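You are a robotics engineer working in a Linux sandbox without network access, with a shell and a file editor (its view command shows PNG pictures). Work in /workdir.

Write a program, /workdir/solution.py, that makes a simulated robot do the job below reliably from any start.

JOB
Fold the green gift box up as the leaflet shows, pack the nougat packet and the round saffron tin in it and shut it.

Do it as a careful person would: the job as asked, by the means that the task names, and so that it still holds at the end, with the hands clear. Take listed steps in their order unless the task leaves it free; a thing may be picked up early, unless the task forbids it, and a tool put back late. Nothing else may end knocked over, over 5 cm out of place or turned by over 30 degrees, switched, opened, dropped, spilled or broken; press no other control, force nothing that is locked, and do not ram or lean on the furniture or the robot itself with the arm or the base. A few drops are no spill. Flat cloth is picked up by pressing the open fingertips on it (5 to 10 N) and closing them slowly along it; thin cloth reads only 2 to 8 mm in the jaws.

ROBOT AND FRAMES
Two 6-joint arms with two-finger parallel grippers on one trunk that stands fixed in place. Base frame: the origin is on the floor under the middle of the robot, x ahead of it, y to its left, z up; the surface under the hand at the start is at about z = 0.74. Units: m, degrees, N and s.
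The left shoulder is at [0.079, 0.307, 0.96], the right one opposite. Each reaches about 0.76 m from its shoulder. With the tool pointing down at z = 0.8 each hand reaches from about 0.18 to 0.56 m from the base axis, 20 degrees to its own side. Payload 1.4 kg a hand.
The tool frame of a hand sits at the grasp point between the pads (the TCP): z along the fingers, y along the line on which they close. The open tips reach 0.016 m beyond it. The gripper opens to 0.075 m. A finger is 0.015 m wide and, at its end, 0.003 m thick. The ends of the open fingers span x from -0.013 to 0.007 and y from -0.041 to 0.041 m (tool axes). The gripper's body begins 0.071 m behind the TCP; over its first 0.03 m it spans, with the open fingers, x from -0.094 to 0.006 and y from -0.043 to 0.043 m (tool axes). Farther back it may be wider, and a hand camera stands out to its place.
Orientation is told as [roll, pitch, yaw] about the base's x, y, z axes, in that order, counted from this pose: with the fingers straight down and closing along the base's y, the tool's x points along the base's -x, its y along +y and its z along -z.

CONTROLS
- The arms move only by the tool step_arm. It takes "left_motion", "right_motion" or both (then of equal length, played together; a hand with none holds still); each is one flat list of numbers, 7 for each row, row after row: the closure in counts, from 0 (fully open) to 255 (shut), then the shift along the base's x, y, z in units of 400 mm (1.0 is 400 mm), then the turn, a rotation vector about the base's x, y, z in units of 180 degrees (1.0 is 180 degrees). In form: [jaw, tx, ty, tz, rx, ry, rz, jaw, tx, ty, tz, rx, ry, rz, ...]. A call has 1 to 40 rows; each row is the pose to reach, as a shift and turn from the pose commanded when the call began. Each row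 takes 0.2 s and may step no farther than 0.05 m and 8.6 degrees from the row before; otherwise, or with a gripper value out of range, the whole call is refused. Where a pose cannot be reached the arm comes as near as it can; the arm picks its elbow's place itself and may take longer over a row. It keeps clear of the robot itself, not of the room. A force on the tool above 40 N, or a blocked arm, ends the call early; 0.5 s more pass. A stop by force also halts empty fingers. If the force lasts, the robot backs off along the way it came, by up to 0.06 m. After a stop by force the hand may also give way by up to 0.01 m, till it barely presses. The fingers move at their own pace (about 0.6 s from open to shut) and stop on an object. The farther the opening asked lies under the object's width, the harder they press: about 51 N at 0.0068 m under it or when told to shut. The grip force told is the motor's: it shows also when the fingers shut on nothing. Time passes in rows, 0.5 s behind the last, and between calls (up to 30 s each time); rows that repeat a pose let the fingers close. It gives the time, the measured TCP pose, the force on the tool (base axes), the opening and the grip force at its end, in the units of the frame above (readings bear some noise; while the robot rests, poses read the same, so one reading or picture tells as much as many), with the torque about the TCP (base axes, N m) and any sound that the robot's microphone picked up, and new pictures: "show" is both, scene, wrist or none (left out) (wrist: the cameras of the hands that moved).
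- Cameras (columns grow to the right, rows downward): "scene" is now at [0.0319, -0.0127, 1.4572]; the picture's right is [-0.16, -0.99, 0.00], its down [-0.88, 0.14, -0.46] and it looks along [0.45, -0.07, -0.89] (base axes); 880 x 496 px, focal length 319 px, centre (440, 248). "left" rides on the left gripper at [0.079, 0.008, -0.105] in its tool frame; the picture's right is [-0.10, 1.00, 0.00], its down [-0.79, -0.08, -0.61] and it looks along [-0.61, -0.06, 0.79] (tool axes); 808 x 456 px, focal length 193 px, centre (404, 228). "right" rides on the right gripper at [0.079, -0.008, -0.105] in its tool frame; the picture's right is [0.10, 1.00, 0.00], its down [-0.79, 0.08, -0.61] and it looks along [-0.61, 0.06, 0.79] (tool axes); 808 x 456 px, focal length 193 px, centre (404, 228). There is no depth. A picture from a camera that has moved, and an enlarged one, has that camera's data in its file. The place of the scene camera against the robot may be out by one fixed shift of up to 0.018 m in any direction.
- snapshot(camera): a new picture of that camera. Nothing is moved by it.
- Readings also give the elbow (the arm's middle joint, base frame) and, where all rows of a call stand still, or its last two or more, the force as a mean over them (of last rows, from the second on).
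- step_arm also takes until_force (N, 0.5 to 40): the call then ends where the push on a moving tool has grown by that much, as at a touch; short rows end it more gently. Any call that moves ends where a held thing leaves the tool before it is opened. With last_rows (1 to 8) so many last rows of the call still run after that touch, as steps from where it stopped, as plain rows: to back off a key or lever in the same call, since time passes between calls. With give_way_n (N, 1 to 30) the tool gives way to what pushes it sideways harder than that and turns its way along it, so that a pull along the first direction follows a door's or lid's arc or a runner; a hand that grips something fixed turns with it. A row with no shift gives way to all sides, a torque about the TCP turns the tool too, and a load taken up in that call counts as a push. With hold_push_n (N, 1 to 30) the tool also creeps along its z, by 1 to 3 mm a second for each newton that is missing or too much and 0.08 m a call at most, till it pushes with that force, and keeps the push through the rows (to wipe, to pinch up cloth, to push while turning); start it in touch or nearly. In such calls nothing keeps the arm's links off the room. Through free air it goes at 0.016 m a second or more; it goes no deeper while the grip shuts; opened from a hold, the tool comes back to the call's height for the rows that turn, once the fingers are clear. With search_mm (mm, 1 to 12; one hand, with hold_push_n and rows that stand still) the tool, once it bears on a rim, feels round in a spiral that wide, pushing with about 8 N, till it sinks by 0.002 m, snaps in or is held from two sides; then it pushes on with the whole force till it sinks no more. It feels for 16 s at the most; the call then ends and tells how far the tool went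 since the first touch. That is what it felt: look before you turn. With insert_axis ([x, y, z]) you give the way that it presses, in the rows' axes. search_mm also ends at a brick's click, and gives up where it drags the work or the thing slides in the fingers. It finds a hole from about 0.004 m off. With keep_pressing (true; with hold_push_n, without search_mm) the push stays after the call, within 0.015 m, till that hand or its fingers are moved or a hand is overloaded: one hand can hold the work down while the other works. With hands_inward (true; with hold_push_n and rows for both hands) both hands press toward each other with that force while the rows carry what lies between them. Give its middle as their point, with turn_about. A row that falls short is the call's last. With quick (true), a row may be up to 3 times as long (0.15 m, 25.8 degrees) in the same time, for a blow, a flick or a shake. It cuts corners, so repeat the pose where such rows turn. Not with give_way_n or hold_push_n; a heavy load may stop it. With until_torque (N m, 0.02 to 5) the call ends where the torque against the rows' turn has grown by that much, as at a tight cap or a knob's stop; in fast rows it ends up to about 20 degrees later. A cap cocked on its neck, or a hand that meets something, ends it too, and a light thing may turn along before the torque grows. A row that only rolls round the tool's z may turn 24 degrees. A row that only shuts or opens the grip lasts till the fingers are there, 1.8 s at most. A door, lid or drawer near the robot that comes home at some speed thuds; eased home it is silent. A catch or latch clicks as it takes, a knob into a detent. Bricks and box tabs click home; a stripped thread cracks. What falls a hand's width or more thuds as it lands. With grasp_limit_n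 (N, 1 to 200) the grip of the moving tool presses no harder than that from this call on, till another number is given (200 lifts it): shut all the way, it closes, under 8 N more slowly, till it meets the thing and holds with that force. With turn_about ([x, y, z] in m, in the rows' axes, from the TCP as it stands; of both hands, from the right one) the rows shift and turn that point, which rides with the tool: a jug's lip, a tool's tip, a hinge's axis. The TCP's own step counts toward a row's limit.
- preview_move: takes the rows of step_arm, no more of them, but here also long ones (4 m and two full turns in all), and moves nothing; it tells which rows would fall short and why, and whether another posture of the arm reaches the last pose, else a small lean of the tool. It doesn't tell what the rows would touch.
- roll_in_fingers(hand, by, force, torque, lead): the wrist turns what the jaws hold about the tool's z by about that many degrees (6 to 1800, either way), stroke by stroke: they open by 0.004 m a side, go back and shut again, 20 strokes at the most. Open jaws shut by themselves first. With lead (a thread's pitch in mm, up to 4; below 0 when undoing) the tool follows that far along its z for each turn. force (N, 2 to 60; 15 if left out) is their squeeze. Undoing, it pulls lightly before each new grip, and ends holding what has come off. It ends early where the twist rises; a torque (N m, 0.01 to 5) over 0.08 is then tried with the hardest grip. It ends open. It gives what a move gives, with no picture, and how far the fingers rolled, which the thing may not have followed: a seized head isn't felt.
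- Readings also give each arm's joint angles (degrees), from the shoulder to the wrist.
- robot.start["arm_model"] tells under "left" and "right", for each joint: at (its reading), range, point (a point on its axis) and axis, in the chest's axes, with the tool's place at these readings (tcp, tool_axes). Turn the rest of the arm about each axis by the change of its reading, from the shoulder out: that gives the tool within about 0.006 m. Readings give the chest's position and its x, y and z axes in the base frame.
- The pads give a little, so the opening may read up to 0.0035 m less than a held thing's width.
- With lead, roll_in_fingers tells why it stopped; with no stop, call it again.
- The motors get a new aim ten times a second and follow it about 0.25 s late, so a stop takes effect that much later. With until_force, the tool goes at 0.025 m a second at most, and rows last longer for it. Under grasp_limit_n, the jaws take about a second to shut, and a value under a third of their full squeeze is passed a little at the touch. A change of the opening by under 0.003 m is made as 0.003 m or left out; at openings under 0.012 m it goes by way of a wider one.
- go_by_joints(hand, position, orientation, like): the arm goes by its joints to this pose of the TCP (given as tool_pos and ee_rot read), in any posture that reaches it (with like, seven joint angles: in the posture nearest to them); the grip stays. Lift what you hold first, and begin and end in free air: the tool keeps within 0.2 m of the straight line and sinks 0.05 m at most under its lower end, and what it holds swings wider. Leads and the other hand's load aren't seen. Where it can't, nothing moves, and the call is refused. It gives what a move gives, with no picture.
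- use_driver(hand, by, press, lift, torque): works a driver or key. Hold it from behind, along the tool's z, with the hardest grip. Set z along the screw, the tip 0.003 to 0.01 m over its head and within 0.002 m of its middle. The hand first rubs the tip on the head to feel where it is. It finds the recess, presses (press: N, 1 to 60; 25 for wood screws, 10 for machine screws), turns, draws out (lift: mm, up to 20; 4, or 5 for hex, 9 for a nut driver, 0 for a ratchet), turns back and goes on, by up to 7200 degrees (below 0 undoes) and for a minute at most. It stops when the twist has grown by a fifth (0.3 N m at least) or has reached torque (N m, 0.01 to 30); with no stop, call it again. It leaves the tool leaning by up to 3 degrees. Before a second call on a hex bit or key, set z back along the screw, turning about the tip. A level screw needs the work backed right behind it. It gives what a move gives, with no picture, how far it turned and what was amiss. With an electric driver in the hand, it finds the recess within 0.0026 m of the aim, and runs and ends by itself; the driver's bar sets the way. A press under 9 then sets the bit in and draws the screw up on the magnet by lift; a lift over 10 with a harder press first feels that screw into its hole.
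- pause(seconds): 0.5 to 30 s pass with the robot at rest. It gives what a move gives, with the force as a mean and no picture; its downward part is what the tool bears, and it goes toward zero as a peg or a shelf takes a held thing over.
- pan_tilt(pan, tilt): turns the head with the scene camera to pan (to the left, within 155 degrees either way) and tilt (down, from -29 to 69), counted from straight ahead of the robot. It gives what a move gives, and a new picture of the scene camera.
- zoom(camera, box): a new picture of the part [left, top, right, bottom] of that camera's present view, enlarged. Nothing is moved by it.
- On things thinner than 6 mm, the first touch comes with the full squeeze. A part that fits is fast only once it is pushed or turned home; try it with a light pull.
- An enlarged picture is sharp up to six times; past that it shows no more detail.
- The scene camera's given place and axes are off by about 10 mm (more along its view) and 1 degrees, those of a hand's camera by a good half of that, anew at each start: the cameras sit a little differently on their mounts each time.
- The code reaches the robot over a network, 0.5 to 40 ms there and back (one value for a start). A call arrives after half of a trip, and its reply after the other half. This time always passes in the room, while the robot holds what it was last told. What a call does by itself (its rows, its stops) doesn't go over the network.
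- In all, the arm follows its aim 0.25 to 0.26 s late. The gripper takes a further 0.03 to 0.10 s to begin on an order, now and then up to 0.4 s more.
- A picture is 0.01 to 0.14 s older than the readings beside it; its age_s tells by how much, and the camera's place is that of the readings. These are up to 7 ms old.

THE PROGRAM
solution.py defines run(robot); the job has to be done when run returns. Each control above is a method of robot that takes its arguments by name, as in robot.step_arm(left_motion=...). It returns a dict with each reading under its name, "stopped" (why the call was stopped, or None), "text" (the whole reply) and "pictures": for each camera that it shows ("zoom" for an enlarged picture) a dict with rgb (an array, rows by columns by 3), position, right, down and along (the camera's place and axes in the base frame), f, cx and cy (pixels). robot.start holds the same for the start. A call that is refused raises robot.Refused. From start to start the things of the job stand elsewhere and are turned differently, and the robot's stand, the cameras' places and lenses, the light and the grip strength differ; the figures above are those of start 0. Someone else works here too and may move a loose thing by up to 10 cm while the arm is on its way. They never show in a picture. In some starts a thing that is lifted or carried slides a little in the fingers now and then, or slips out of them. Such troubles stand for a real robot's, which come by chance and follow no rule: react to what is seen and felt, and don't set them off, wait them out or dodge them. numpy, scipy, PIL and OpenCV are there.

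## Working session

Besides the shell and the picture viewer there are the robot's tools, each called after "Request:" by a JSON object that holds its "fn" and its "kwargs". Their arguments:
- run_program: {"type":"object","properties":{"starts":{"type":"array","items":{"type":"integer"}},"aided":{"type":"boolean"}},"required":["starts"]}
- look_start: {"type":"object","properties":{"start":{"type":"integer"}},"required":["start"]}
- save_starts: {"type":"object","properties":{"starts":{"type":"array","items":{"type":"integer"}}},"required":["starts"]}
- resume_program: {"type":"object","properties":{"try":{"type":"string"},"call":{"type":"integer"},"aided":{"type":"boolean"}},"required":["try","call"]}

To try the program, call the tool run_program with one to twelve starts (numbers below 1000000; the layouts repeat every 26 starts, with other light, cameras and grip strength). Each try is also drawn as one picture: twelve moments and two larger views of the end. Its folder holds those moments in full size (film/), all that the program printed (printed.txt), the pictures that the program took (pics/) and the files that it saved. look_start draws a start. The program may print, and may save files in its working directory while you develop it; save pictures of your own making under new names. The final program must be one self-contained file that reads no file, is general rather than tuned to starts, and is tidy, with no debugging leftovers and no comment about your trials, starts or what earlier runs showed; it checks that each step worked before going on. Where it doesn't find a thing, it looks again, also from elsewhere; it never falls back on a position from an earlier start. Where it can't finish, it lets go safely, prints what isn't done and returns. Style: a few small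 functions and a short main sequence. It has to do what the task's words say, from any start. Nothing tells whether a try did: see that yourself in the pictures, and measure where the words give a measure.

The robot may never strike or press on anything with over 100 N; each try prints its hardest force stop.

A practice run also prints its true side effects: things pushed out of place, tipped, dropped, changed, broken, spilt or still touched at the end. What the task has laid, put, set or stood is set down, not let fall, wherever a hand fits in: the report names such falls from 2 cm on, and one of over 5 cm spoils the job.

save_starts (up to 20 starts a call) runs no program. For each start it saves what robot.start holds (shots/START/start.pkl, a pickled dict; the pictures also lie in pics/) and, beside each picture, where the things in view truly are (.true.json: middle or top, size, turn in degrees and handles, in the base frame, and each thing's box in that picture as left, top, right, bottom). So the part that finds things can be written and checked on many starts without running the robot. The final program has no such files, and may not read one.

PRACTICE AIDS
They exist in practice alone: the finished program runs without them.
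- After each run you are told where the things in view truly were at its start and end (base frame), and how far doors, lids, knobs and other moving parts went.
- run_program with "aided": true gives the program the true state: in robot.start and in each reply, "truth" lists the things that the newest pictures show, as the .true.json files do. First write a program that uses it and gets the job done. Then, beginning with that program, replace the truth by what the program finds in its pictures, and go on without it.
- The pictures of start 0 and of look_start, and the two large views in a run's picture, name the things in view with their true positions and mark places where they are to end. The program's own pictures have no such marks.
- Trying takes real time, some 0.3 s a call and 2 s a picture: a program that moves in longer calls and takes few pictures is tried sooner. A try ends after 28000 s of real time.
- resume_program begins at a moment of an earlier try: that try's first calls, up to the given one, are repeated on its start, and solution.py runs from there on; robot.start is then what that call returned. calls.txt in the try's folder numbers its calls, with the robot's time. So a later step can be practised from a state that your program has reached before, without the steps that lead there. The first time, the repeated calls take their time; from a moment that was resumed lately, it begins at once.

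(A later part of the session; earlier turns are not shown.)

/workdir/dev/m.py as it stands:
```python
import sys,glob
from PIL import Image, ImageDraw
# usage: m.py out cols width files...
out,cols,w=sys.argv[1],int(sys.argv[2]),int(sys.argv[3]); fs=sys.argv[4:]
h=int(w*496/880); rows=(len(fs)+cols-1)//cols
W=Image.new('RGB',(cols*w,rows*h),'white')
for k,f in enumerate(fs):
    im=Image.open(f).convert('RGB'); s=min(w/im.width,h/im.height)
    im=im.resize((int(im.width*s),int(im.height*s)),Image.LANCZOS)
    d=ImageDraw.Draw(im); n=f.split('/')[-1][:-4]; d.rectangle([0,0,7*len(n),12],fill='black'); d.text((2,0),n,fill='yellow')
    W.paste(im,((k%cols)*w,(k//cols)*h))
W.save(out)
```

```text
truly, parts that move: green gift box front wall turns from 90 (shut) to 0 (open) degrees: 0 at the start, 0 to 161.6 on the way, 89.3 at the end; green gift box right front ear turns from 90 (shut) to 0 (open) degrees: -0 at the start, -78.9 to 154.9 on the way, 89.5 at the end; green gift box left front ear turns from 90 (shut) to 0 (open) degrees: -0 at the start, -78.9 to 155.7 on the way, 89.5 at the end; green gift box right outer wall turns from 90 (shut) to 0 (open) degrees: -0 at the start, -0.9 to 90.4 on the way, 89.6 at the end; green gift box left outer wall turns from 90 (shut) to 0 (open) degrees: -0 at the start, -1.1 to 90.4 on the way, 89.6 at the end; green gift box back wall turns from 90 (shut) to 0 (open) degrees: -0 at the start, -0 to 162.4 on the way, 91.3 at the end; green gift box right wall top turns from 90 (shut) to 0 (open) degrees: 0 at the start, -0.1 to 93.9 on the way, 79.9 at the end; green gift box left wall top turns from 90 (shut) to 0 (open) degrees: 0 at the start, -0.1 to 99.4 on the way, 81.3 at the end
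done

start 136: the program ran to its end; ended at 1074 s after 419 calls; force stops 1, the hardest at 40 N; side effects: none; picture: runs/144_start136/film.png
truly, at the start (base frame, m): green gift box middle [0.345, 0.1, 0.741], turned -90.0 degrees; nougat packet middle [0.468, -0.291, 0.756], turned -55.0 degrees; green gift box inside top [0.349, 0.1, 0.743], turned -90.0 degrees; round saffron tin middle [0.391, -0.344, 0.756], turned -55.0 degrees; green gift box front wall middle [0.259, 0.1, 0.741], turned to 0.0 degrees (shut 90.0, open 0.0); green gift box right front ear middle [0.26, -0.015, 0.741], turned to -0.0 degrees (shut 90.0, open 0.0); green gift box right outer wall middle [0.345, -0.023, 0.741], turned to -0.0 degrees (shut 90.0, open 0.0); green gift box right wall top middle [0.345, -0.056, 0.741], turned to 0.0 degrees (shut 90.0, open 0.0); green gift box left front ear middle [0.26, 0.215, 0.741], turned to -0.0 degrees (shut 90.0, open 0.0); green gift box right inner wall middle [0.345, -0.088, 0.741], turned to 0.0 degrees (shut 90.0, open 0.0); green gift box back wall middle [0.431, 0.1, 0.741], turned to -0.0 degrees (shut 90.0, open 0.0); green gift box right back ear middle [0.43, -0.015, 0.741], turned to 0.0 degrees (shut 90.0, open 0.0); green gift box left outer wall middle [0.345, 0.223, 0.741], turned to -0.0 degrees (shut 90.0, open 0.0); green gift box left wall top middle [0.345, 0.256, 0.741], turned to 0.0 degrees (shut 90.0, open 0.0); green gift box left back ear middle [0.43, 0.215, 0.741], turned to 0.0 degrees (shut 90.0, open 0.0); green gift box left inner wall middle [0.345, 0.288, 0.741], turned to 0.0 degrees (shut 90.0, open 0.0)
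truly, at the end (base frame, m): green gift box middle [0.394, 0.115, 0.741], turned -91.0 degrees; green gift box inside top [0.398, 0.115, 0.743], turned -91.0 degrees; round saffron tin middle [0.395, 0.084, 0.751], turned -54.0 degrees; green gift box left wall top middle [0.396, 0.205, 0.801], turned to 79.7 degrees (shut 90.0, open 0.0); green gift box right wall top middle [0.391, 0.025, 0.801], turned to 79.7 degrees (shut 90.0, open 0.0); green gift box left outer wall middle [0.396, 0.208, 0.771], turned to 89.6 degrees (shut 90.0, open 0.0); green gift box left front ear middle [0.364, 0.206, 0.77], turned to 89.5 degrees (shut 90.0, open 0.0); green gift box left inner wall middle [0.396, 0.201, 0.773], turned to 99.5 degrees (shut 90.0, open 0.0); green gift box left lid wing middle [0.396, 0.195, 0.777], turned to 96.3 degrees (shut 90.0, open 0.0); green gift box left back ear middle [0.427, 0.204, 0.769], turned to 89.5 degrees (shut 90.0, open 0.0); sweets board middle [0.428, -0.318, 0.744], turned -55.0 degrees; green gift box right outer wall middle [0.391, 0.022, 0.771], turned to 89.6 degrees (shut 90.0, open 0.0); green gift box right front ear middle [0.359, 0.026, 0.77], turned to 89.5 degrees (shut 90.0, open 0.0); green gift box right inner wall middle [0.391, 0.029, 0.773], turned to 99.5 degrees (shut 90.0, open 0.0); green gift box right lid wing middle [0.392, 0.038, 0.777], turned to 103.3 degrees (shut 90.0, open 0.0); green gift box right back ear middle [0.422, 0.024, 0.769], turned to 89.5 degrees (shut 90.0, open 0.0)
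truly, parts that move: green gift box front wall turns from 90 (shut) to 0 (open) degrees: 0 at the start, 0 to 161.1 on the way, 89.3 at the end; green gift box right front ear turns from 90 (shut) to 0 (open) degrees: -0 at the start, -78.6 to 153.5 on the way, 89.5 at the end; green gift box right outer wall turns from 90 (shut) to 0 (open) degrees: -0 at the start, -2.1 to 90.7 on the way, 89.6 at the end; green gift box right wall top turns from 90 (shut) to 0 (open) degrees: 0 at the start, -0.1 to 93.8 on the way, 79.7 at the end; green gift box left front ear turns from 90 (shut) to 0 (open) degrees: -0 at the start, -78.6 to 159.2 on the way, 89.5 at the end; green gift box right inner wall turns from 90 (shut) to 0 (open) degrees: 0 at the start, 0 to 110.7 on the way, 99.5 at the end; green gift box back wall turns from 90 (shut) to 0 (open) degrees: -0 at the start, -0 to 162.3 on the way, 90.9 at the end; green gift box right back ear turns from 90 (shut) to 0 (open) degrees: 0 at the start, -78.3 to 155.6 on the way, 89.5 at the end
done

start 138: the program ran to its end; ended at 1020 s after 401 calls; force stops 0; side effects: none; picture: runs/144_start138/film.png
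truly, at the start (base frame, m): green gift box middle [0.445, 0.2, 0.741], turned -90.0 degrees; nougat packet middle [0.455, -0.158, 0.756], turned -31.0 degrees; green gift box inside top [0.449, 0.2, 0.743], turned -90.0 degrees; round saffron tin middle [0.408, -0.238, 0.756], turned -31.0 degrees; green gift box front wall middle [0.359, 0.2, 0.741], turned to 0.0 degrees (shut 90.0, open 0.0); green gift box right front ear middle [0.36, 0.085, 0.741], turned to -0.0 degrees (shut 90.0, open 0.0); green gift box right outer wall middle [0.445, 0.077, 0.741], turned to -0.0 degrees (shut 90.0, open 0.0); green gift box left front ear middle [0.36, 0.315, 0.741], turned to -0.0 degrees (shut 90.0, open 0.0); green gift box right wall top middle [0.445, 0.044, 0.741], turned to 0.0 degrees (shut 90.0, open 0.0); green gift box left outer wall middle [0.445, 0.323, 0.741], turned to -0.0 degrees (shut 90.0, open 0.0); green gift box back wall middle [0.531, 0.2, 0.741], turned to -0.0 degrees (shut 90.0, open 0.0); green gift box right inner wall middle [0.445, 0.012, 0.741], turned to 0.0 degrees (shut 90.0, open 0.0); green gift box right back ear middle [0.53, 0.085, 0.741], turned to 0.0 degrees (shut 90.0, open 0.0); green gift box left wall top middle [0.445, 0.356, 0.741], turned to 0.0 degrees (shut 90.0, open 0.0); green gift box left back ear middle [0.53, 0.315, 0.741], turned to 0.0 degrees (shut 90.0, open 0.0); green gift box left inner wall middle [0.445, 0.388, 0.741], turned to 0.0 degrees (shut 90.0, open 0.0)
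truly, at the end (base frame, m): green gift box middle [0.4, 0.122, 0.741], turned -90.0 degrees; nougat packet middle [0.401, 0.15, 0.751], turned -1.0 degrees; green gift box inside top [0.404, 0.122, 0.743], turned -90.0 degrees; round saffron tin middle [0.401, 0.088, 0.751], turned -28.0 degrees; sweets board middle [0.431, -0.199, 0.744], turned -31.0 degrees; green gift box left wall top middle [0.4, 0.212, 0.801], turned to 80.1 degrees (shut 90.0, open 0.0); green gift box right wall top middle [0.399, 0.032, 0.801], turned to 79.9 degrees (shut 90.0, open 0.0); green gift box left outer wall middle [0.4, 0.216, 0.771], turned to 89.6 degrees (shut 90.0, open 0.0); green gift box left front ear middle [0.368, 0.212, 0.77], turned to 89.5 degrees (shut 90.0, open 0.0); green gift box left inner wall middle [0.4, 0.208, 0.773], turned to 99.1 degrees (shut 90.0, open 0.0); green gift box left lid wing middle [0.401, 0.202, 0.777], turned to 96.5 degrees (shut 90.0, open 0.0); green gift box right front ear middle [0.367, 0.032, 0.77], turned to 89.5 degrees (shut 90.0, open 0.0); green gift box right outer wall middle [0.399, 0.029, 0.771], turned to 89.6 degrees (shut 90.0, open 0.0); green gift box left back ear middle [0.431, 0.212, 0.769], turned to 89.5 degrees (shut 90.0, open 0.0); green gift box right inner wall middle [0.399, 0.036, 0.773], turned to 99.3 degrees (shut 90.0, open 0.0); green gift box right lid wing middle [0.4, 0.045, 0.777], turned to 103.3 degrees (shut 90.0, open 0.0)
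truly, parts that move: green gift box front wall turns from 90 (shut) to 0 (open) degrees: 0 at the start, 0 to 161.6 on the way, 89.3 at the end; green gift box right front ear turns from 90 (shut) to 0 (open) degrees: -0 at the start, -78.9 to 154.3 on the way, 89.5 at the end; green gift box right outer wall turns from 90 (shut) to 0 (open) degrees: -0 at the start, -1.7 to 90.4 on the way, 89.6 at the end; green gift box left front ear turns from 90 (shut) to 0 (open) degrees: -0 at the start, -78.9 to 156.1 on the way, 89.5 at the end; green gift box right wall top turns from 90 (shut) to 0 (open) degrees: 0 at the start, -0.1 to 95.5 on the way, 79.9 at the end; green gift box left outer wall turns from 90 (shut) to 0 (open) degrees: -0 at the start, -1.1 to 90.4 on the way, 89.6 at the end; green gift box back wall turns from 90 (shut) to 0 (open) degrees: -0 at the start, -0 to 162.4 on the way, 91.3 at the end; green gift box right inner wall turns from 90 (shut) to 0 (open) degrees: 0 at the start, 0 to 109.4 on the way, 99.3 at the end
done

start 139: the program ran to its end; ended at 1067 s after 417 calls; force stops 0; side effects: none; picture: runs/144_start139/film.png
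truly, at the start (base frame, m): green gift box middle [0.295, 0.15, 0.741], turned -90.0 degrees; nougat packet middle [0.326, -0.221, 0.756], turned -37.0 degrees; green gift box inside top [0.299, 0.15, 0.743], turned -90.0 degrees; round saffron tin middle [0.27, -0.295, 0.756], turned -37.0 degrees; green gift box right outer wall middle [0.295, 0.027, 0.741], turned to -0.0 degrees (shut 90.0, open 0.0); green gift box right back ear middle [0.38, 0.035, 0.741], turned to 0.0 degrees (shut 90.0, open 0.0); green gift box back wall middle [0.381, 0.15, 0.741], turned to -0.0 degrees (shut 90.0, open 0.0); green gift box right wall top middle [0.295, -0.006, 0.741], turned to 0.0 degrees (shut 90.0, open 0.0); green gift box right front ear middle [0.21, 0.035, 0.741], turned to -0.0 degrees (shut 90.0, open 0.0); green gift box front wall middle [0.209, 0.15, 0.741], turned to 0.0 degrees (shut 90.0, open 0.0); green gift box right inner wall middle [0.295, -0.038, 0.741], turned to 0.0 degrees (shut 90.0, open 0.0); green gift box right lid wing middle [0.466, 0.046, 0.741], turned to 0.0 degrees (shut 90.0, open 0.0); green gift box lid middle [0.466, 0.15, 0.741], turned to -0.0 degrees (shut 90.0, open 0.0); green gift box left back ear middle [0.38, 0.265, 0.741], turned to 0.0 degrees (shut 90.0, open 0.0); green gift box left outer wall middle [0.295, 0.273, 0.741], turned to -0.0 degrees (shut 90.0, open 0.0); sweets board middle [0.297, -0.259, 0.744], turned -37.0 degrees
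truly, at the end (base frame, m): green gift box middle [0.397, 0.118, 0.741], turned -88.0 degrees; nougat packet middle [0.396, 0.148, 0.751], turned 3.0 degrees; green gift box inside top [0.401, 0.118, 0.743], turned -88.0 degrees; round saffron tin middle [0.401, 0.085, 0.751], turned -114.0 degrees; sweets board middle [0.297, -0.259, 0.744], turned -37.0 degrees; green gift box left wall top middle [0.393, 0.208, 0.801], turned to 81.5 degrees (shut 90.0, open 0.0); green gift box right wall top middle [0.4, 0.028, 0.801], turned to 80.1 degrees (shut 90.0, open 0.0); green gift box left outer wall middle [0.393, 0.211, 0.771], turned to 89.6 degrees (shut 90.0, open 0.0); green gift box left front ear middle [0.362, 0.207, 0.77], turned to 89.5 degrees (shut 90.0, open 0.0); green gift box left inner wall middle [0.394, 0.204, 0.773], turned to 97.7 degrees (shut 90.0, open 0.0); green gift box left lid wing middle [0.395, 0.198, 0.777], turned to 95.6 degrees (shut 90.0, open 0.0); green gift box right front ear middle [0.368, 0.027, 0.77], turned to 89.5 degrees (shut 90.0, open 0.0); green gift box right outer wall middle [0.4, 0.024, 0.771], turned to 89.6 degrees (shut 90.0, open 0.0); green gift box left back ear middle [0.425, 0.209, 0.769], turned to 89.5 degrees (shut 90.0, open 0.0); green gift box right inner wall middle [0.4, 0.031, 0.773], turned to 99.1 degrees (shut 90.0, open 0.0); green gift box right lid wing middle [0.4, 0.041, 0.777], turned to 103.3 degrees (shut 90.0, open 0.0)
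truly, parts that move: green gift box right outer wall turns from 90 (shut) to 0 (open) degrees: -0 at the start, -1.2 to 90.6 on the way, 89.6 at the end; green gift box right back ear turns from 90 (shut) to 0 (open) degrees: 0 at the start, -77.6 to 158.4 on the way, 89.5 at the end; green gift box back wall turns from 90 (shut) to 0 (open) degrees: -0 at the start, -0 to 162.1 on the way, 90.9 at the end; green gift box right wall top turns from 90 (shut) to 0 (open) degrees: 0 at the start, -0.1 to 97.1 on the way, 80.1 at the end; green gift box right front ear turns from 90 (shut) to 0 (open) degrees: -0 at the start, -78.9 to 153.9 on the way, 89.5 at the end; green gift box front wall turns from 90 (shut) to 0 (open) degrees: 0 at the start, 0 to 161.5 on the way, 89.3 at the end; green gift box right inner wall turns from 90 (shut) to 0 (open) degrees: 0 at the start, 0 to 100.7 on the way, 99.1 at the end; green gift box right lid wing turns from 90 (shut) to 0 (open) degrees: 0 at the start, -17.7 to 172 on the way, 103.3 at the end
done

start 140: the program ran to its end; ended at 1079 s after 420 calls; force stops 0; side effects: none; picture: runs/144_start140/film.png
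truly, at the start (base frame, m): green gift box middle [0.445, 0.25, 0.741], turned -90.0 degrees; nougat packet middle [0.529, -0.126, 0.756], turned 44.0 degrees; green gift box inside top [0.449, 0.25, 0.743], turned -90.0 degrees; round saffron tin middle [0.593, -0.193, 0.756], turned 44.0 degrees; green gift box front wall middle [0.359, 0.25, 0.741], turned to 0.0 degrees (shut 90.0, open 0.0); green gift box right front ear middle [0.36, 0.135, 0.741], turned to -0.0 degrees (shut 90.0, open 0.0); green gift box right outer wall middle [0.445, 0.127, 0.741], turned to -0.0 degrees (shut 90.0, open 0.0); green gift box right wall top middle [0.445, 0.094, 0.741], turned to 0.0 degrees (shut 90.0, open 0.0); green gift box left front ear middle [0.36, 0.365, 0.741], turned to -0.0 degrees (shut 90.0, open 0.0); green gift box right inner wall middle [0.445, 0.062, 0.741], turned to 0.0 degrees (shut 90.0, open 0.0); green gift box back wall middle [0.531, 0.25, 0.741], turned to -0.0 degrees (shut 90.0, open 0.0); green gift box right back ear middle [0.53, 0.135, 0.741], turned to 0.0 degrees (shut 90.0, open 0.0); green gift box left outer wall middle [0.445, 0.373, 0.741], turned to -0.0 degrees (shut 90.0, open 0.0); green gift box left wall top middle [0.445, 0.406, 0.741], turned to 0.0 degrees (shut 90.0, open 0.0); green gift box left back ear middle [0.53, 0.365, 0.741], turned to 0.0 degrees (shut 90.0, open 0.0); green gift box left inner wall middle [0.445, 0.438, 0.741], turned to 0.0 degrees (shut 90.0, open 0.0)
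truly, at the end (base frame, m): green gift box middle [0.391, 0.122, 0.741], turned -90.0 degrees; green gift box inside top [0.395, 0.122, 0.743], turned -90.0 degrees; green gift box right wall top middle [0.391, 0.032, 0.801], turned to 80.6 degrees (shut 90.0, open 0.0); green gift box left wall top middle [0.39, 0.212, 0.801], turned to 79.8 degrees (shut 90.0, open 0.0); green gift box right outer wall middle [0.391, 0.029, 0.771], turned to 89.6 degrees (shut 90.0, open 0.0); green gift box right front ear middle [0.359, 0.032, 0.77], turned to 89.5 degrees (shut 90.0, open 0.0); green gift box left front ear middle [0.358, 0.212, 0.77], turned to 89.5 degrees (shut 90.0, open 0.0); green gift box left outer wall middle [0.39, 0.216, 0.771], turned to 89.6 degrees (shut 90.0, open 0.0); green gift box right inner wall middle [0.391, 0.036, 0.773], turned to 98.6 degrees (shut 90.0, open 0.0); green gift box left inner wall middle [0.39, 0.209, 0.773], turned to 99.4 degrees (shut 90.0, open 0.0); green gift box right lid wing middle [0.392, 0.045, 0.777], turned to 103.3 degrees (shut 90.0, open 0.0); green gift box left lid wing middle [0.391, 0.202, 0.777], turned to 96.2 degrees (shut 90.0, open 0.0); green gift box right back ear middle [0.422, 0.032, 0.769], turned to 89.5 degrees (shut 90.0, open 0.0); green gift box left back ear middle [0.422, 0.212, 0.769], turned to 89.5 degrees (shut 90.0, open 0.0); sweets board middle [0.562, -0.161, 0.744], turned 44.0 degrees; green gift box lid middle [0.391, 0.122, 0.798], turned to 91.5 degrees (shut 90.0, open 0.0)
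truly, parts that move: green gift box front wall turns from 90 (shut) to 0 (open) degrees: 0 at the start, 0 to 161.6 on the way, 89.3 at the end; green gift box right front ear turns from 90 (shut) to 0 (open) degrees: -0 at the start, -78.9 to 155.5 on the way, 89.5 at the end; green gift box right outer wall turns from 90 (shut) to 0 (open) degrees: -0 at the start, -1.7 to 90.5 on the way, 89.6 at the end; green gift box right wall top turns from 90 (shut) to 0 (open) degrees: 0 at the start, -0.1 to 94.9 on the way, 80.6 at the end; green gift box left front ear turns from 90 (shut) to 0 (open) degrees: -0 at the start, -78.9 to 158.8 on the way, 89.5 at the end; green gift box right inner wall turns from 90 (shut) to 0 (open) degrees: 0 at the start, 0 to 111.2 on the way, 98.6 at the end; green gift box back wall turns from 90 (shut) to 0 (open) degrees: -0 at the start, -0 to 162.5 on the way, 90.9 at the end; green gift box right back ear turns from 90 (shut) to 0 (open) degrees: 0 at the start, -78.7 to 160.2 on the way, 89.5 at the end
done

start 142: the program ran to its end; ended at 1047 s after 414 calls; force stops 0; side effects: none; picture: runs/144_start142/film.png
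truly, at the start (base frame, m): green gift box middle [0.345, 0.2, 0.741], turned -90.0 degrees; nougat packet middle [0.434, -0.145, 0.756], turned 9.0 degrees; green gift box inside top [0.349, 0.2, 0.743], turned -90.0 degrees; round saffron tin middle [0.448, -0.237, 0.756], turned 9.0 degrees; green gift box front wall middle [0.259, 0.2, 0.741], turned to 0.0 degrees (shut 90.0, open 0.0); green gift box right front ear middle [0.26, 0.085, 0.741], turned to -0.0 degrees (shut 90.0, open 0.0); green gift box right outer wall middle [0.345, 0.077, 0.741], turned to -0.0 degrees (shut 90.0, open 0.0); green gift box right wall top middle [0.345, 0.044, 0.741], turned to 0.0 degrees (shut 90.0, open 0.0); green gift box back wall middle [0.431, 0.2, 0.741], turned to -0.0 degrees (shut 90.0, open 0.0); green gift box right back ear middle [0.43, 0.085, 0.741], turned to 0.0 degrees (shut 90.0, open 0.0); green gift box right inner wall middle [0.345, 0.012, 0.741], turned to 0.0 degrees (shut 90.0, open 0.0); green gift box left front ear middle [0.26, 0.315, 0.741], turned to -0.0 degrees (shut 90.0, open 0.0); green gift box left outer wall middle [0.345, 0.323, 0.741], turned to -0.0 degrees (shut 90.0, open 0.0); green gift box left back ear middle [0.43, 0.315, 0.741], turned to 0.0 degrees (shut 90.0, open 0.0); green gift box left wall top middle [0.345, 0.356, 0.741], turned to 0.0 degrees (shut 90.0, open 0.0); green gift box lid middle [0.516, 0.2, 0.741], turned to -0.0 degrees (shut 90.0, open 0.0)
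truly, at the end (base frame, m): green gift box middle [0.405, 0.12, 0.741], turned -93.0 degrees; nougat packet middle [0.408, 0.152, 0.751], turned -4.0 degrees; green gift box inside top [0.409, 0.12, 0.743], turned -93.0 degrees; round saffron tin middle [0.4, 0.089, 0.751], turned 6.0 degrees; sweets board middle [0.441, -0.193, 0.744], turned 9.0 degrees; green gift box left wall top middle [0.41, 0.21, 0.801], turned to 79.8 degrees (shut 90.0, open 0.0); green gift box right wall top middle [0.401, 0.03, 0.801], turned to 79.9 degrees (shut 90.0, open 0.0); green gift box left front ear middle [0.378, 0.212, 0.77], turned to 89.5 degrees (shut 90.0, open 0.0); green gift box left outer wall middle [0.41, 0.213, 0.771], turned to 89.6 degrees (shut 90.0, open 0.0); green gift box left inner wall middle [0.41, 0.206, 0.773], turned to 99.4 degrees (shut 90.0, open 0.0); green gift box left lid wing middle [0.41, 0.199, 0.777], turned to 96.4 degrees (shut 90.0, open 0.0); green gift box right outer wall middle [0.401, 0.027, 0.771], turned to 89.6 degrees (shut 90.0, open 0.0); green gift box right front ear middle [0.369, 0.032, 0.77], turned to 89.5 degrees (shut 90.0, open 0.0); green gift box right inner wall middle [0.401, 0.034, 0.773], turned to 99.3 degrees (shut 90.0, open 0.0); green gift box left back ear middle [0.441, 0.208, 0.769], turned to 89.5 degrees (shut 90.0, open 0.0); green gift box right lid wing middle [0.402, 0.043, 0.777], turned to 103.3 degrees (shut 90.0, open 0.0)
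truly, parts that move: green gift box front wall turns from 90 (shut) to 0 (open) degrees: 0 at the start, 0 to 161.3 on the way, 89.3 at the end; green gift box right front ear turns from 90 (shut) to 0 (open) degrees: -0 at the start, -78.9 to 154.6 on the way, 89.5 at the end; green gift box right outer wall turns from 90 (shut) to 0 (open) degrees: -0 at the start, -1.9 to 90.4 on the way, 89.6 at the end; green gift box right wall top turns from 90 (shut) to 0 (open) degrees: 0 at the start, -0.1 to 92.9 on the way, 79.9 at the end; green gift box back wall turns from 90 (shut) to 0 (open) degrees: -0 at the start, -0 to 162.4 on the way, 91.3 at the end; green gift box right back ear turns from 90 (shut) to 0 (open) degrees: 0 at the start, -78.3 to 155.1 on the way, 89.5 at the end; green gift box right inner wall turns from 90 (shut) to 0 (open) degrees: 0 at the start, 0 to 110.7 on the way, 99.3 at the end; green gift box left front ear turns from 90 (shut) to 0 (open) degrees: -0 at the start, -78.9 to 156.4 on the way, 89.5 at the end
done

start 151: the program ran to its end; ended at 1074 s after 414 calls; force stops 0; side effects: none; picture: runs/144_start151/film.png
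truly, at the start (base frame, m): green gift box middle [0.445, 0.25, 0.741], turned -90.0 degrees; nougat packet middle [0.486, -0.131, 0.756], turned 55.0 degrees; green gift box inside top [0.449, 0.25, 0.743], turned -90.0 degrees; round saffron tin middle [0.562, -0.185, 0.756], turned 55.0 degrees; green gift box right front ear middle [0.36, 0.135, 0.741], turned to -0.0 degrees (shut 90.0, open 0.0); green gift box front wall middle [0.359, 0.25, 0.741], turned to 0.0 degrees (shut 90.0, open 0.0); green gift box right outer wall middle [0.445, 0.127, 0.741], turned to -0.0 degrees (shut 90.0, open 0.0); green gift box right wall top middle [0.445, 0.094, 0.741], turned to 0.0 degrees (shut 90.0, open 0.0); green gift box right inner wall middle [0.445, 0.062, 0.741], turned to 0.0 degrees (shut 90.0, open 0.0); green gift box left front ear middle [0.36, 0.365, 0.741], turned to -0.0 degrees (shut 90.0, open 0.0); green gift box right back ear middle [0.53, 0.135, 0.741], turned to 0.0 degrees (shut 90.0, open 0.0); green gift box back wall middle [0.531, 0.25, 0.741], turned to -0.0 degrees (shut 90.0, open 0.0); green gift box left outer wall middle [0.445, 0.373, 0.741], turned to -0.0 degrees (shut 90.0, open 0.0); green gift box left wall top middle [0.445, 0.406, 0.741], turned to 0.0 degrees (shut 90.0, open 0.0); green gift box left back ear middle [0.53, 0.365, 0.741], turned to 0.0 degrees (shut 90.0, open 0.0); green gift box left inner wall middle [0.445, 0.438, 0.741], turned to 0.0 degrees (shut 90.0, open 0.0)
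truly, at the end (base frame, m): green gift box middle [0.4, 0.125, 0.741], turned -92.0 degrees; green gift box inside top [0.404, 0.125, 0.743], turned -92.0 degrees; green gift box left wall top middle [0.402, 0.215, 0.801], turned to 80.7 degrees (shut 90.0, open 0.0); green gift box right wall top middle [0.398, 0.035, 0.801], turned to 80.7 degrees (shut 90.0, open 0.0); green gift box left front ear middle [0.371, 0.216, 0.77], turned to 89.5 degrees (shut 90.0, open 0.0); green gift box left outer wall middle [0.403, 0.218, 0.771], turned to 89.6 degrees (shut 90.0, open 0.0); green gift box left inner wall middle [0.402, 0.211, 0.773], turned to 98.5 degrees (shut 90.0, open 0.0); green gift box left lid wing middle [0.403, 0.205, 0.777], turned to 95.5 degrees (shut 90.0, open 0.0); sweets board middle [0.525, -0.159, 0.744], turned 55.0 degrees; green gift box right outer wall middle [0.397, 0.031, 0.771], turned to 89.6 degrees (shut 90.0, open 0.0); green gift box right front ear middle [0.366, 0.036, 0.77], turned to 89.5 degrees (shut 90.0, open 0.0); green gift box left back ear middle [0.434, 0.214, 0.769], turned to 89.5 degrees (shut 90.0, open 0.0); green gift box right inner wall middle [0.398, 0.038, 0.773], turned to 98.5 degrees (shut 90.0, open 0.0); green gift box right lid wing middle [0.399, 0.048, 0.777], turned to 103.3 degrees (shut 90.0, open 0.0); green gift box right back ear middle [0.429, 0.034, 0.769], turned to 89.5 degrees (shut 90.0, open 0.0); green gift box lid middle [0.401, 0.125, 0.798], turned to 91.5 degrees (shut 90.0, open 0.0)
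truly, parts that move: green gift box right front ear turns from 90 (shut) to 0 (open) degrees: -0 at the start, -78.9 to 153.3 on the way, 89.5 at the end; green gift box front wall turns from 90 (shut) to 0 (open) degrees: 0 at the start, 0 to 161.5 on the way, 89.3 at the end; green gift box right outer wall turns from 90 (shut) to 0 (open) degrees: -0 at the start, -1.5 to 90.4 on the way, 89.6 at the end; green gift box right wall top turns from 90 (shut) to 0 (open) degrees: 0 at the start, -0.1 to 97.1 on the way, 80.7 at the end; green gift box right inner wall turns from 90 (shut) to 0 (open) degrees: 0 at the start, 0 to 110.7 on the way, 98.5 at the end; green gift box left front ear turns from 90 (shut) to 0 (open) degrees: -0 at the start, -78.9 to 157.1 on the way, 89.5 at the end; green gift box right back ear turns from 90 (shut) to 0 (open) degrees: 0 at the start, -78.3 to 157.9 on the way, 89.5 at the end; green gift box back wall turns from 90 (shut) to 0 (open) degrees: -0 at the start, -0 to 162.4 on the way, 91.3 at the end
done

start 152: the program ran to its end; ended at 1060 s after 415 calls; force stops 0; side effects: none; picture: runs/144_start152/film.png
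truly, at the start (base frame, m): green gift box middle [0.345, 0.2, 0.741], turned -90.0 degrees; nougat packet middle [0.361, -0.256, 0.756], turned -163.0 degrees; green gift box inside top [0.349, 0.2, 0.743], turned -90.0 degrees; round saffron tin middle [0.334, -0.167, 0.756], turned -163.0 degrees; green gift box front wall middle [0.259, 0.2, 0.741], turned to 0.0 degrees (shut 90.0, open 0.0); green gift box back wall middle [0.431, 0.2, 0.741], turned to -0.0 degrees (shut 90.0, open 0.0); green gift box left outer wall middle [0.345, 0.323, 0.741], turned to -0.0 degrees (shut 90.0, open 0.0); green gift box right outer wall middle [0.345, 0.077, 0.741], turned to -0.0 degrees (shut 90.0, open 0.0); green gift box left front ear middle [0.26, 0.315, 0.741], turned to -0.0 degrees (shut 90.0, open 0.0); sweets board middle [0.347, -0.21, 0.744], turned -163.0 degrees; green gift box right front ear middle [0.26, 0.085, 0.741], turned to -0.0 degrees (shut 90.0, open 0.0); green gift box left back ear middle [0.43, 0.315, 0.741], turned to 0.0 degrees (shut 90.0, open 0.0); green gift box right back ear middle [0.43, 0.085, 0.741], turned to 0.0 degrees (shut 90.0, open 0.0); green gift box left wall top middle [0.345, 0.356, 0.741], turned to 0.0 degrees (shut 90.0, open 0.0); green gift box right wall top middle [0.345, 0.044, 0.741], turned to 0.0 degrees (shut 90.0, open 0.0); green gift box right inner wall middle [0.345, 0.012, 0.741], turned to 0.0 degrees (shut 90.0, open 0.0)
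truly, at the end (base frame, m): green gift box middle [0.389, 0.125, 0.741], turned -90.0 degrees; nougat packet middle [0.39, 0.156, 0.751], turned -180.0 degrees; green gift box inside top [0.393, 0.125, 0.743], turned -90.0 degrees; round saffron tin middle [0.391, 0.092, 0.751], turned 160.0 degrees; sweets board middle [0.347, -0.21, 0.744], turned -163.0 degrees; green gift box left wall top middle [0.389, 0.216, 0.801], turned to 79.6 degrees (shut 90.0, open 0.0); green gift box right wall top middle [0.388, 0.035, 0.801], turned to 80.0 degrees (shut 90.0, open 0.0); green gift box left front ear middle [0.358, 0.216, 0.77], turned to 89.5 degrees (shut 90.0, open 0.0); green gift box left outer wall middle [0.389, 0.219, 0.771], turned to 89.6 degrees (shut 90.0, open 0.0); green gift box left inner wall middle [0.389, 0.212, 0.773], turned to 99.6 degrees (shut 90.0, open 0.0); green gift box left lid wing middle [0.39, 0.205, 0.777], turned to 96.4 degrees (shut 90.0, open 0.0); green gift box right outer wall middle [0.388, 0.032, 0.771], turned to 89.6 degrees (shut 90.0, open 0.0); green gift box right front ear middle [0.356, 0.036, 0.77], turned to 89.5 degrees (shut 90.0, open 0.0); green gift box left back ear middle [0.421, 0.215, 0.769], turned to 89.5 degrees (shut 90.0, open 0.0); green gift box right inner wall middle [0.388, 0.039, 0.773], turned to 99.2 degrees (shut 90.0, open 0.0); green gift box right lid wing middle [0.389, 0.048, 0.777], turned to 103.3 degrees (shut 90.0, open 0.0)
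truly, parts that move: green gift box front wall turns from 90 (shut) to 0 (open) degrees: 0 at the start, 0 to 161.6 on the way, 89.3 at the end; green gift box back wall turns from 90 (shut) to 0 (open) degrees: -0 at the start, -0 to 162.3 on the way, 91.3 at the end; green gift box left outer wall turns from 90 (shut) to 0 (open) degrees: -0 at the start, -1.5 to 90.5 on the way, 89.6 at the end; green gift box right outer wall turns from 90 (shut) to 0 (open) degrees: -0 at the start, -1.9 to 90.4 on the way, 89.6 at the end; green gift box left front ear turns from 90 (shut) to 0 (open) degrees: -0 at the start, -78.9 to 159.4 on the way, 89.5 at the end; green gift box right front ear turns from 90 (shut) to 0 (open) degrees: -0 at the start, -78.9 to 157.6 on the way, 89.5 at the end; green gift box left back ear turns from 90 (shut) to 0 (open) degrees: 0 at the start, -78.3 to 158.4 on the way, 89.5 at the end; green gift box right back ear turns from 90 (shut) to 0 (open) degrees: 0 at the start, -78.3 to 156.6 on the way, 89.5 at the end
done

start 153: the program ran to its end; ended at 1057 s after 415 calls; force stops 1, the hardest at 40 N; side effects: none; picture: runs/144_start153/film.png
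truly, at the start (base frame, m): green gift box middle [0.395, 0.25, 0.741], turned -90.0 degrees; nougat packet middle [0.423, -0.114, 0.756], turned -77.0 degrees; green gift box inside top [0.399, 0.25, 0.743], turned -90.0 degrees; round saffron tin middle [0.332, -0.134, 0.756], turned -77.0 degrees; green gift box front wall middle [0.309, 0.25, 0.741], turned to 0.0 degrees (shut 90.0, open 0.0); green gift box right front ear middle [0.31, 0.135, 0.741], turned to -0.0 degrees (shut 90.0, open 0.0); green gift box left front ear middle [0.31, 0.365, 0.741], turned to -0.0 degrees (shut 90.0, open 0.0); green gift box right outer wall middle [0.395, 0.127, 0.741], turned to -0.0 degrees (shut 90.0, open 0.0); green gift box left outer wall middle [0.395, 0.373, 0.741], turned to -0.0 degrees (shut 90.0, open 0.0); green gift box back wall middle [0.481, 0.25, 0.741], turned to -0.0 degrees (shut 90.0, open 0.0); green gift box right wall top middle [0.395, 0.094, 0.741], turned to 0.0 degrees (shut 90.0, open 0.0); green gift box left wall top middle [0.395, 0.406, 0.741], turned to 0.0 degrees (shut 90.0, open 0.0); green gift box right back ear middle [0.48, 0.135, 0.741], turned to 0.0 degrees (shut 90.0, open 0.0); green gift box left back ear middle [0.48, 0.365, 0.741], turned to 0.0 degrees (shut 90.0, open 0.0); green gift box right inner wall middle [0.395, 0.062, 0.741], turned to 0.0 degrees (shut 90.0, open 0.0); green gift box left inner wall middle [0.395, 0.438, 0.741], turned to 0.0 degrees (shut 90.0, open 0.0)
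truly, at the end (base frame, m): green gift box middle [0.389, 0.128, 0.741], turned -94.0 degrees; nougat packet middle [0.392, 0.158, 0.751], turned -3.0 degrees; green gift box inside top [0.393, 0.127, 0.743], turned -94.0 degrees; round saffron tin middle [0.394, 0.093, 0.751], turned -118.0 degrees; sweets board middle [0.376, -0.124, 0.744], turned -77.0 degrees; green gift box left wall top middle [0.396, 0.218, 0.801], turned to 79.8 degrees (shut 90.0, open 0.0); green gift box left front ear middle [0.364, 0.22, 0.77], turned to 89.5 degrees (shut 90.0, open 0.0); green gift box left outer wall middle [0.396, 0.221, 0.771], turned to 89.6 degrees (shut 90.0, open 0.0); green gift box left inner wall middle [0.396, 0.214, 0.773], turned to 99.4 degrees (shut 90.0, open 0.0); green gift box left lid wing middle [0.396, 0.207, 0.777], turned to 96.3 degrees (shut 90.0, open 0.0); green gift box left back ear middle [0.427, 0.215, 0.769], turned to 89.5 degrees (shut 90.0, open 0.0); green gift box right wall top middle [0.383, 0.038, 0.801], turned to 79.1 degrees (shut 90.0, open 0.0); green gift box right outer wall middle [0.383, 0.034, 0.771], turned to 89.6 degrees (shut 90.0, open 0.0); green gift box right front ear middle [0.351, 0.04, 0.77], turned to 89.5 degrees (shut 90.0, open 0.0); green gift box right inner wall middle [0.383, 0.041, 0.773], turned to 100.1 degrees (shut 90.0, open 0.0); green gift box right back ear middle [0.414, 0.035, 0.769], turned to 89.5 degrees (shut 90.0, open 0.0)
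truly, parts that move: green gift box front wall turns from 90 (shut) to 0 (open) degrees: 0 at the start, 0 to 161.7 on the way, 89.3 at the end; green gift box right front ear turns from 90 (shut) to 0 (open) degrees: -0 at the start, -78.9 to 151.9 on the way, 89.5 at the end; green gift box left front ear turns from 90 (shut) to 0 (open) degrees: -0 at the start, -78.9 to 161.4 on the way, 89.5 at the end; green gift box right outer wall turns from 90 (shut) to 0 (open) degrees: -0 at the start, -0.2 to 90.7 on the way, 89.6 at the end; green gift box left outer wall turns from 90 (shut) to 0 (open) degrees: -0 at the start, -1.3 to 90.5 on the way, 89.6 at the end; green gift box back wall turns from 90 (shut) to 0 (open) degrees: -0 at the start, -0 to 162.6 on the way, 91.3 at the end; green gift box right wall top turns from 90 (shut) to 0 (open) degrees: 0 at the start, -0.1 to 92.4 on the way, 79.1 at the end; green gift box left wall top turns from 90 (shut) to 0 (open) degrees: 0 at the start, -0.1 to 99.5 on the way, 79.8 at the end
done

start 154: the program ran to its end; ended at 1071 s after 417 calls; force stops 0; side effects: none; picture: runs/144_start154/film.png
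truly, at the start (base frame, m): green gift box middle [0.445, 0.2, 0.741], turned -90.0 degrees; nougat packet middle [0.477, -0.162, 0.756], turned -2.0 degrees; green gift box inside top [0.449, 0.2, 0.743], turned -90.0 degrees; round saffron tin middle [0.474, -0.255, 0.756], turned -2.0 degrees; green gift box front wall middle [0.359, 0.2, 0.741], turned to 0.0 degrees (shut 90.0, open 0.0); green gift box right front ear middle [0.36, 0.085, 0.741], turned to -0.0 degrees (shut 90.0, open 0.0); green gift box right outer wall middle [0.445, 0.077, 0.741], turned to -0.0 degrees (shut 90.0, open 0.0); green gift box left front ear middle [0.36, 0.315, 0.741], turned to -0.0 degrees (shut 90.0, open 0.0); green gift box right wall top middle [0.445, 0.044, 0.741], turned to 0.0 degrees (shut 90.0, open 0.0); green gift box right inner wall middle [0.445, 0.012, 0.741], turned to 0.0 degrees (shut 90.0, open 0.0); green gift box left outer wall middle [0.445, 0.323, 0.741], turned to -0.0 degrees (shut 90.0, open 0.0); green gift box back wall middle [0.531, 0.2, 0.741], turned to -0.0 degrees (shut 90.0, open 0.0); green gift box right back ear middle [0.53, 0.085, 0.741], turned to 0.0 degrees (shut 90.0, open 0.0); green gift box left wall top middle [0.445, 0.356, 0.741], turned to 0.0 degrees (shut 90.0, open 0.0); green gift box left inner wall middle [0.445, 0.388, 0.741], turned to 0.0 degrees (shut 90.0, open 0.0); green gift box left back ear middle [0.53, 0.315, 0.741], turned to 0.0 degrees (shut 90.0, open 0.0)
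truly, at the end (base frame, m): green gift box middle [0.395, 0.116, 0.741], turned -93.0 degrees; green gift box inside top [0.399, 0.116, 0.743], turned -93.0 degrees; green gift box left wall top middle [0.4, 0.206, 0.801], turned to 81.7 degrees (shut 90.0, open 0.0); sweets board middle [0.475, -0.21, 0.744], turned -2.0 degrees; green gift box right wall top middle [0.39, 0.026, 0.801], turned to 80.2 degrees (shut 90.0, open 0.0); green gift box left front ear middle [0.368, 0.208, 0.77], turned to 89.5 degrees (shut 90.0, open 0.0); green gift box left outer wall middle [0.4, 0.21, 0.771], turned to 89.6 degrees (shut 90.0, open 0.0); green gift box left inner wall middle [0.4, 0.203, 0.772], turned to 97.6 degrees (shut 90.0, open 0.0); green gift box left lid wing middle [0.4, 0.196, 0.777], turned to 96.4 degrees (shut 90.0, open 0.0); green gift box right outer wall middle [0.39, 0.023, 0.771], turned to 89.6 degrees (shut 90.0, open 0.0); green gift box right front ear middle [0.359, 0.028, 0.77], turned to 89.5 degrees (shut 90.0, open 0.0); green gift box left back ear middle [0.431, 0.205, 0.769], turned to 89.5 degrees (shut 90.0, open 0.0); green gift box right inner wall middle [0.391, 0.03, 0.773], turned to 99.0 degrees (shut 90.0, open 0.0); green gift box right lid wing middle [0.392, 0.039, 0.777], turned to 103.3 degrees (shut 90.0, open 0.0); green gift box right back ear middle [0.422, 0.025, 0.769], turned to 89.5 degrees (shut 90.0, open 0.0); green gift box lid middle [0.396, 0.116, 0.798], turned to 91.5 degrees (shut 90.0, open 0.0)
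truly, parts that move: green gift box front wall turns from 90 (shut) to 0 (open) degrees: 0 at the start, 0 to 161.7 on the way, 89.3 at the end; green gift box right front ear turns from 90 (shut) to 0 (open) degrees: -0 at the start, -78.9 to 154.3 on the way, 89.5 at the end; green gift box right outer wall turns from 90 (shut) to 0 (open) degrees: -0 at the start, -0.7 to 90.6 on the way, 89.6 at the end; green gift box left front ear turns from 90 (shut) to 0 (open) degrees: -0 at the start, -78.9 to 159.5 on the way, 89.5 at the end; green gift box right wall top turns from 90 (shut) to 0 (open) degrees: 0 at the start, -0.1 to 94.1 on the way, 80.2 at the end; green gift box right inner wall turns from 90 (shut) to 0 (open) degrees: 0 at the start, 0 to 111.8 on the way, 99 at the end; green gift box left outer wall turns from 90 (shut) to 0 (open) degrees: -0 at the start, -1.5 to 90.6 on the way, 89.6 at the end; green gift box back wall turns from 90 (shut) to 0 (open) degrees: -0 at the start, -0 to 162.3 on the way, 91.3 at the end
done
```

```bash
cd /workdir; grep -H "TROUBLE\|RETRY\|JOLT\|  park\|FAILED\|  force\|limit\|blocked\|short" runs/144_*/log.txt | cut -c10-230; echo; for s in 136 153; do grep -B3 -A6 "passed its limit" runs/144_start$s/log.txt | cut -c1-170; echo; done; for r in runs/144_*; do grep -A14 "== bendf" $r/log.txt | grep "^T.*crease_front" | cut -d'|' -f2 | sed 's/ w[0-9]*//g' | sed -n '1p;3,5p;8p' | tr '\n' ';'; echo; done; python3 dev/m.py /tmp/m.png 4 480 $(for r in runs/144_*; do ls $r/pics/*_zoom.png | tail -1; done)
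```

```text
start136/log.txt:  !99 ['stopped in row 2 (left hand): the force on the tool passed its limit at 40 N (the readings are from after the stop); the commanded pose is now the measured one']
start153/log.txt:  !98 ['stopped in row 4 (left hand): the force on the tool passed its limit at 40 N (the readings are from after the stop); the commanded pose is now the measured one']
start153/log.txt:  !246 ["right hand out of reach, approached as far as the arm can: row 1 (row 1: the arm can't take that pose from this posture; short by 0.0 m and 3.0 degrees)"]

T96 crease_front   | l(-4,-1,0) w64 F19 r(2,-5,2) w0 F6
T97 crease_front   | l(-4,-1,0) w64 F17 r(4,-5,2) w0 F9
T98 crease_front   | l(-5,-1,0) w64 F19 r(11,-5,0) w0 F8
  !99 ['stopped in row 2 (left hand): the force on the tool passed its limit at 40 N (the readings are from after the stop); the commanded pose is now the measured one']
T100 crease_front   | l(-4,-1,-1) w64 F18 r(14,2,-7) w0 F10
T101 crease_front   | l(-4,-1,-1) w64 F18 r(3,3,-9) w0 F14
T102 crease_front   | l(-4,-1,-1) w64 F20 r(1,4,-10) w0 F19
T103 crease_front   | l(-5,-1,-1) w64 F18 r(-2,4,-11) w0 F21
T104 crease_front   | l(-4,-1,-1) w64 F18 r(-2,5,-8) w0 F26
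L113 withdraw n348 moved(1,1)1  | 

L96 crease_front n255 moved(1,0)0  | l(-3,1,0) w64 F18 r(4,-5,4) w0 F6
T96 crease_front   | l(-3,1,0) w64 F18 r(4,-5,4) w0 F6
T97 crease_front   | l(-3,1,0) w64 F19 r(4,-4,3) w0 F8
  !98 ['stopped in row 4 (left hand): the force on the tool passed its limit at 40 N (the readings are from after the stop); the commanded pose is now the measured one']
T99 crease_front   | l(-4,1,0) w64 F19 r(17,3,-5) w0 F6
T100 crease_front   | l(-4,1,-1) w64 F19 r(10,6,-7) w0 F12
T101 crease_front   | l(-4,1,-1) w64 F20 r(3,7,-8) w0 F17
T102 crease_front   | l(-3,1,0) w64 F18 r(10,7,-10) w0 F18
T103 crease_front   | l(-3,1,0) w64 F19 r(6,7,-6) w0 F24
T104 crease_front   | l(-3,1,0) w64 F18 r(6,7,-6) w0 F29

 l(-5,0,-1) F18 r(0,-5,1) F7; l(-5,0,-1) F19 r(9,-3,-2) F10; l(-5,0,-1) F17 r(14,2,-8) F10; l(-4,0,-1) F18 r(3,3,-10) F15; l(-4,0,-1) F17 r(3,5,-9) F26;
 l(-5,1,0) F19 r(1,-2,-1) F6; l(-5,1,0) F18 r(6,-1,-2) F9; l(-5,1,1) F16 r(16,3,-7) F9; l(-5,1,0) F17 r(4,4,-8) F14; l(-5,1,0) F17 r(4,3,-5) F27;
 l(-3,2,-1) F19 r(0,-3,1) F7; l(-3,2,-1) F20 r(7,0,-2) F10; l(-3,2,-1) F18 r(17,5,-9) F11; l(-3,2,-1) F18 r(3,6,-10) F16; l(-2,3,-1) F18 r(4,4,-8) F26;
 l(-4,-1,0) F19 r(2,-5,2) F6; l(-5,-1,0) F19 r(11,-5,0) F8; l(-4,-1,-1) F18 r(14,2,-7) F10; l(-4,-1,-1) F18 r(3,3,-9) F14; l(-4,-1,-1) F18 r(-2,5,-8) F26;
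 l(-5,-1,-1) F19 r(1,-3,1) F7; l(-5,-1,0) F19 r(10,-1,-2) F10; l(-5,-1,-1) F17 r(15,3,-9) F11; l(-4,0,-1) F18 r(2,3,-9) F15; l(-4,0,-1) F18 r(4,4,-8) F26;
 l(-4,1,0) F17 r(2,-5,3) F6; l(-4,1,0) F20 r(8,-3,0) F8; l(-3,1,0) F16 r(18,1,-6) F9; l(-3,1,0) F18 r(5,2,-8) F14; l(-3,1,0) F17 r(-4,3,-8) F26;
 l(-5,0,0) F19 r(0,-3,1) F6; l(-5,0,0) F21 r(10,0,-1) F9; l(-5,0,0) F18 r(14,4,-8) F10; l(-5,0,0) F19 r(3,5,-10) F15; l(-5,0,0) F19 r(0,6,-8) F28;
 l(-5,-1,-1) F19 r(1,-5,1) F7; l(-5,-1,-1) F17 r(10,-2,-1) F8; l(-5,-1,-1) F17 r(15,2,-8) F9; l(-5,-1,-1) F18 r(3,2,-9) F14; l(-4,-1,-1) F17 r(-2,4,-10) F26;
 l(-4,0,0) F18 r(1,-7,4) F7; l(-4,0,0) F19 r(10,-3,0) F9; l(-4,0,0) F19 r(16,2,-7) F9; l(-4,0,0) F18 r(4,2,-10) F15; l(-4,0,0) F17 r(2,4,-9) F26;
 l(-4,1,1) F20 r(3,-4,2) F7; l(-4,1,1) F20 r(10,-3,-1) F9; l(-4,1,1) F19 r(14,2,-8) F11; l(-4,1,1) F19 r(4,3,-9) F15; l(-4,1,1) F18 r(4,3,-7) F27;
 l(-3,1,0) F18 r(4,-5,4) F6; l(-4,1,0) F19 r(17,3,-5) F6; l(-4,1,-1) F19 r(10,6,-7) F12; l(-4,1,-1) F20 r(3,7,-8) F17; l(-3,1,0) F18 r(6,7,-6) F29;
 l(-6,1,0) F18 r(4,-5,4) F6; l(-6,1,0) F11 r(12,-4,0) F7; l(-6,0,0) F18 r(16,2,-6) F11; l(-5,0,0) F18 r(5,3,-8) F14; l(-6,0,-1) F18 r(4,5,-8) F28;
```

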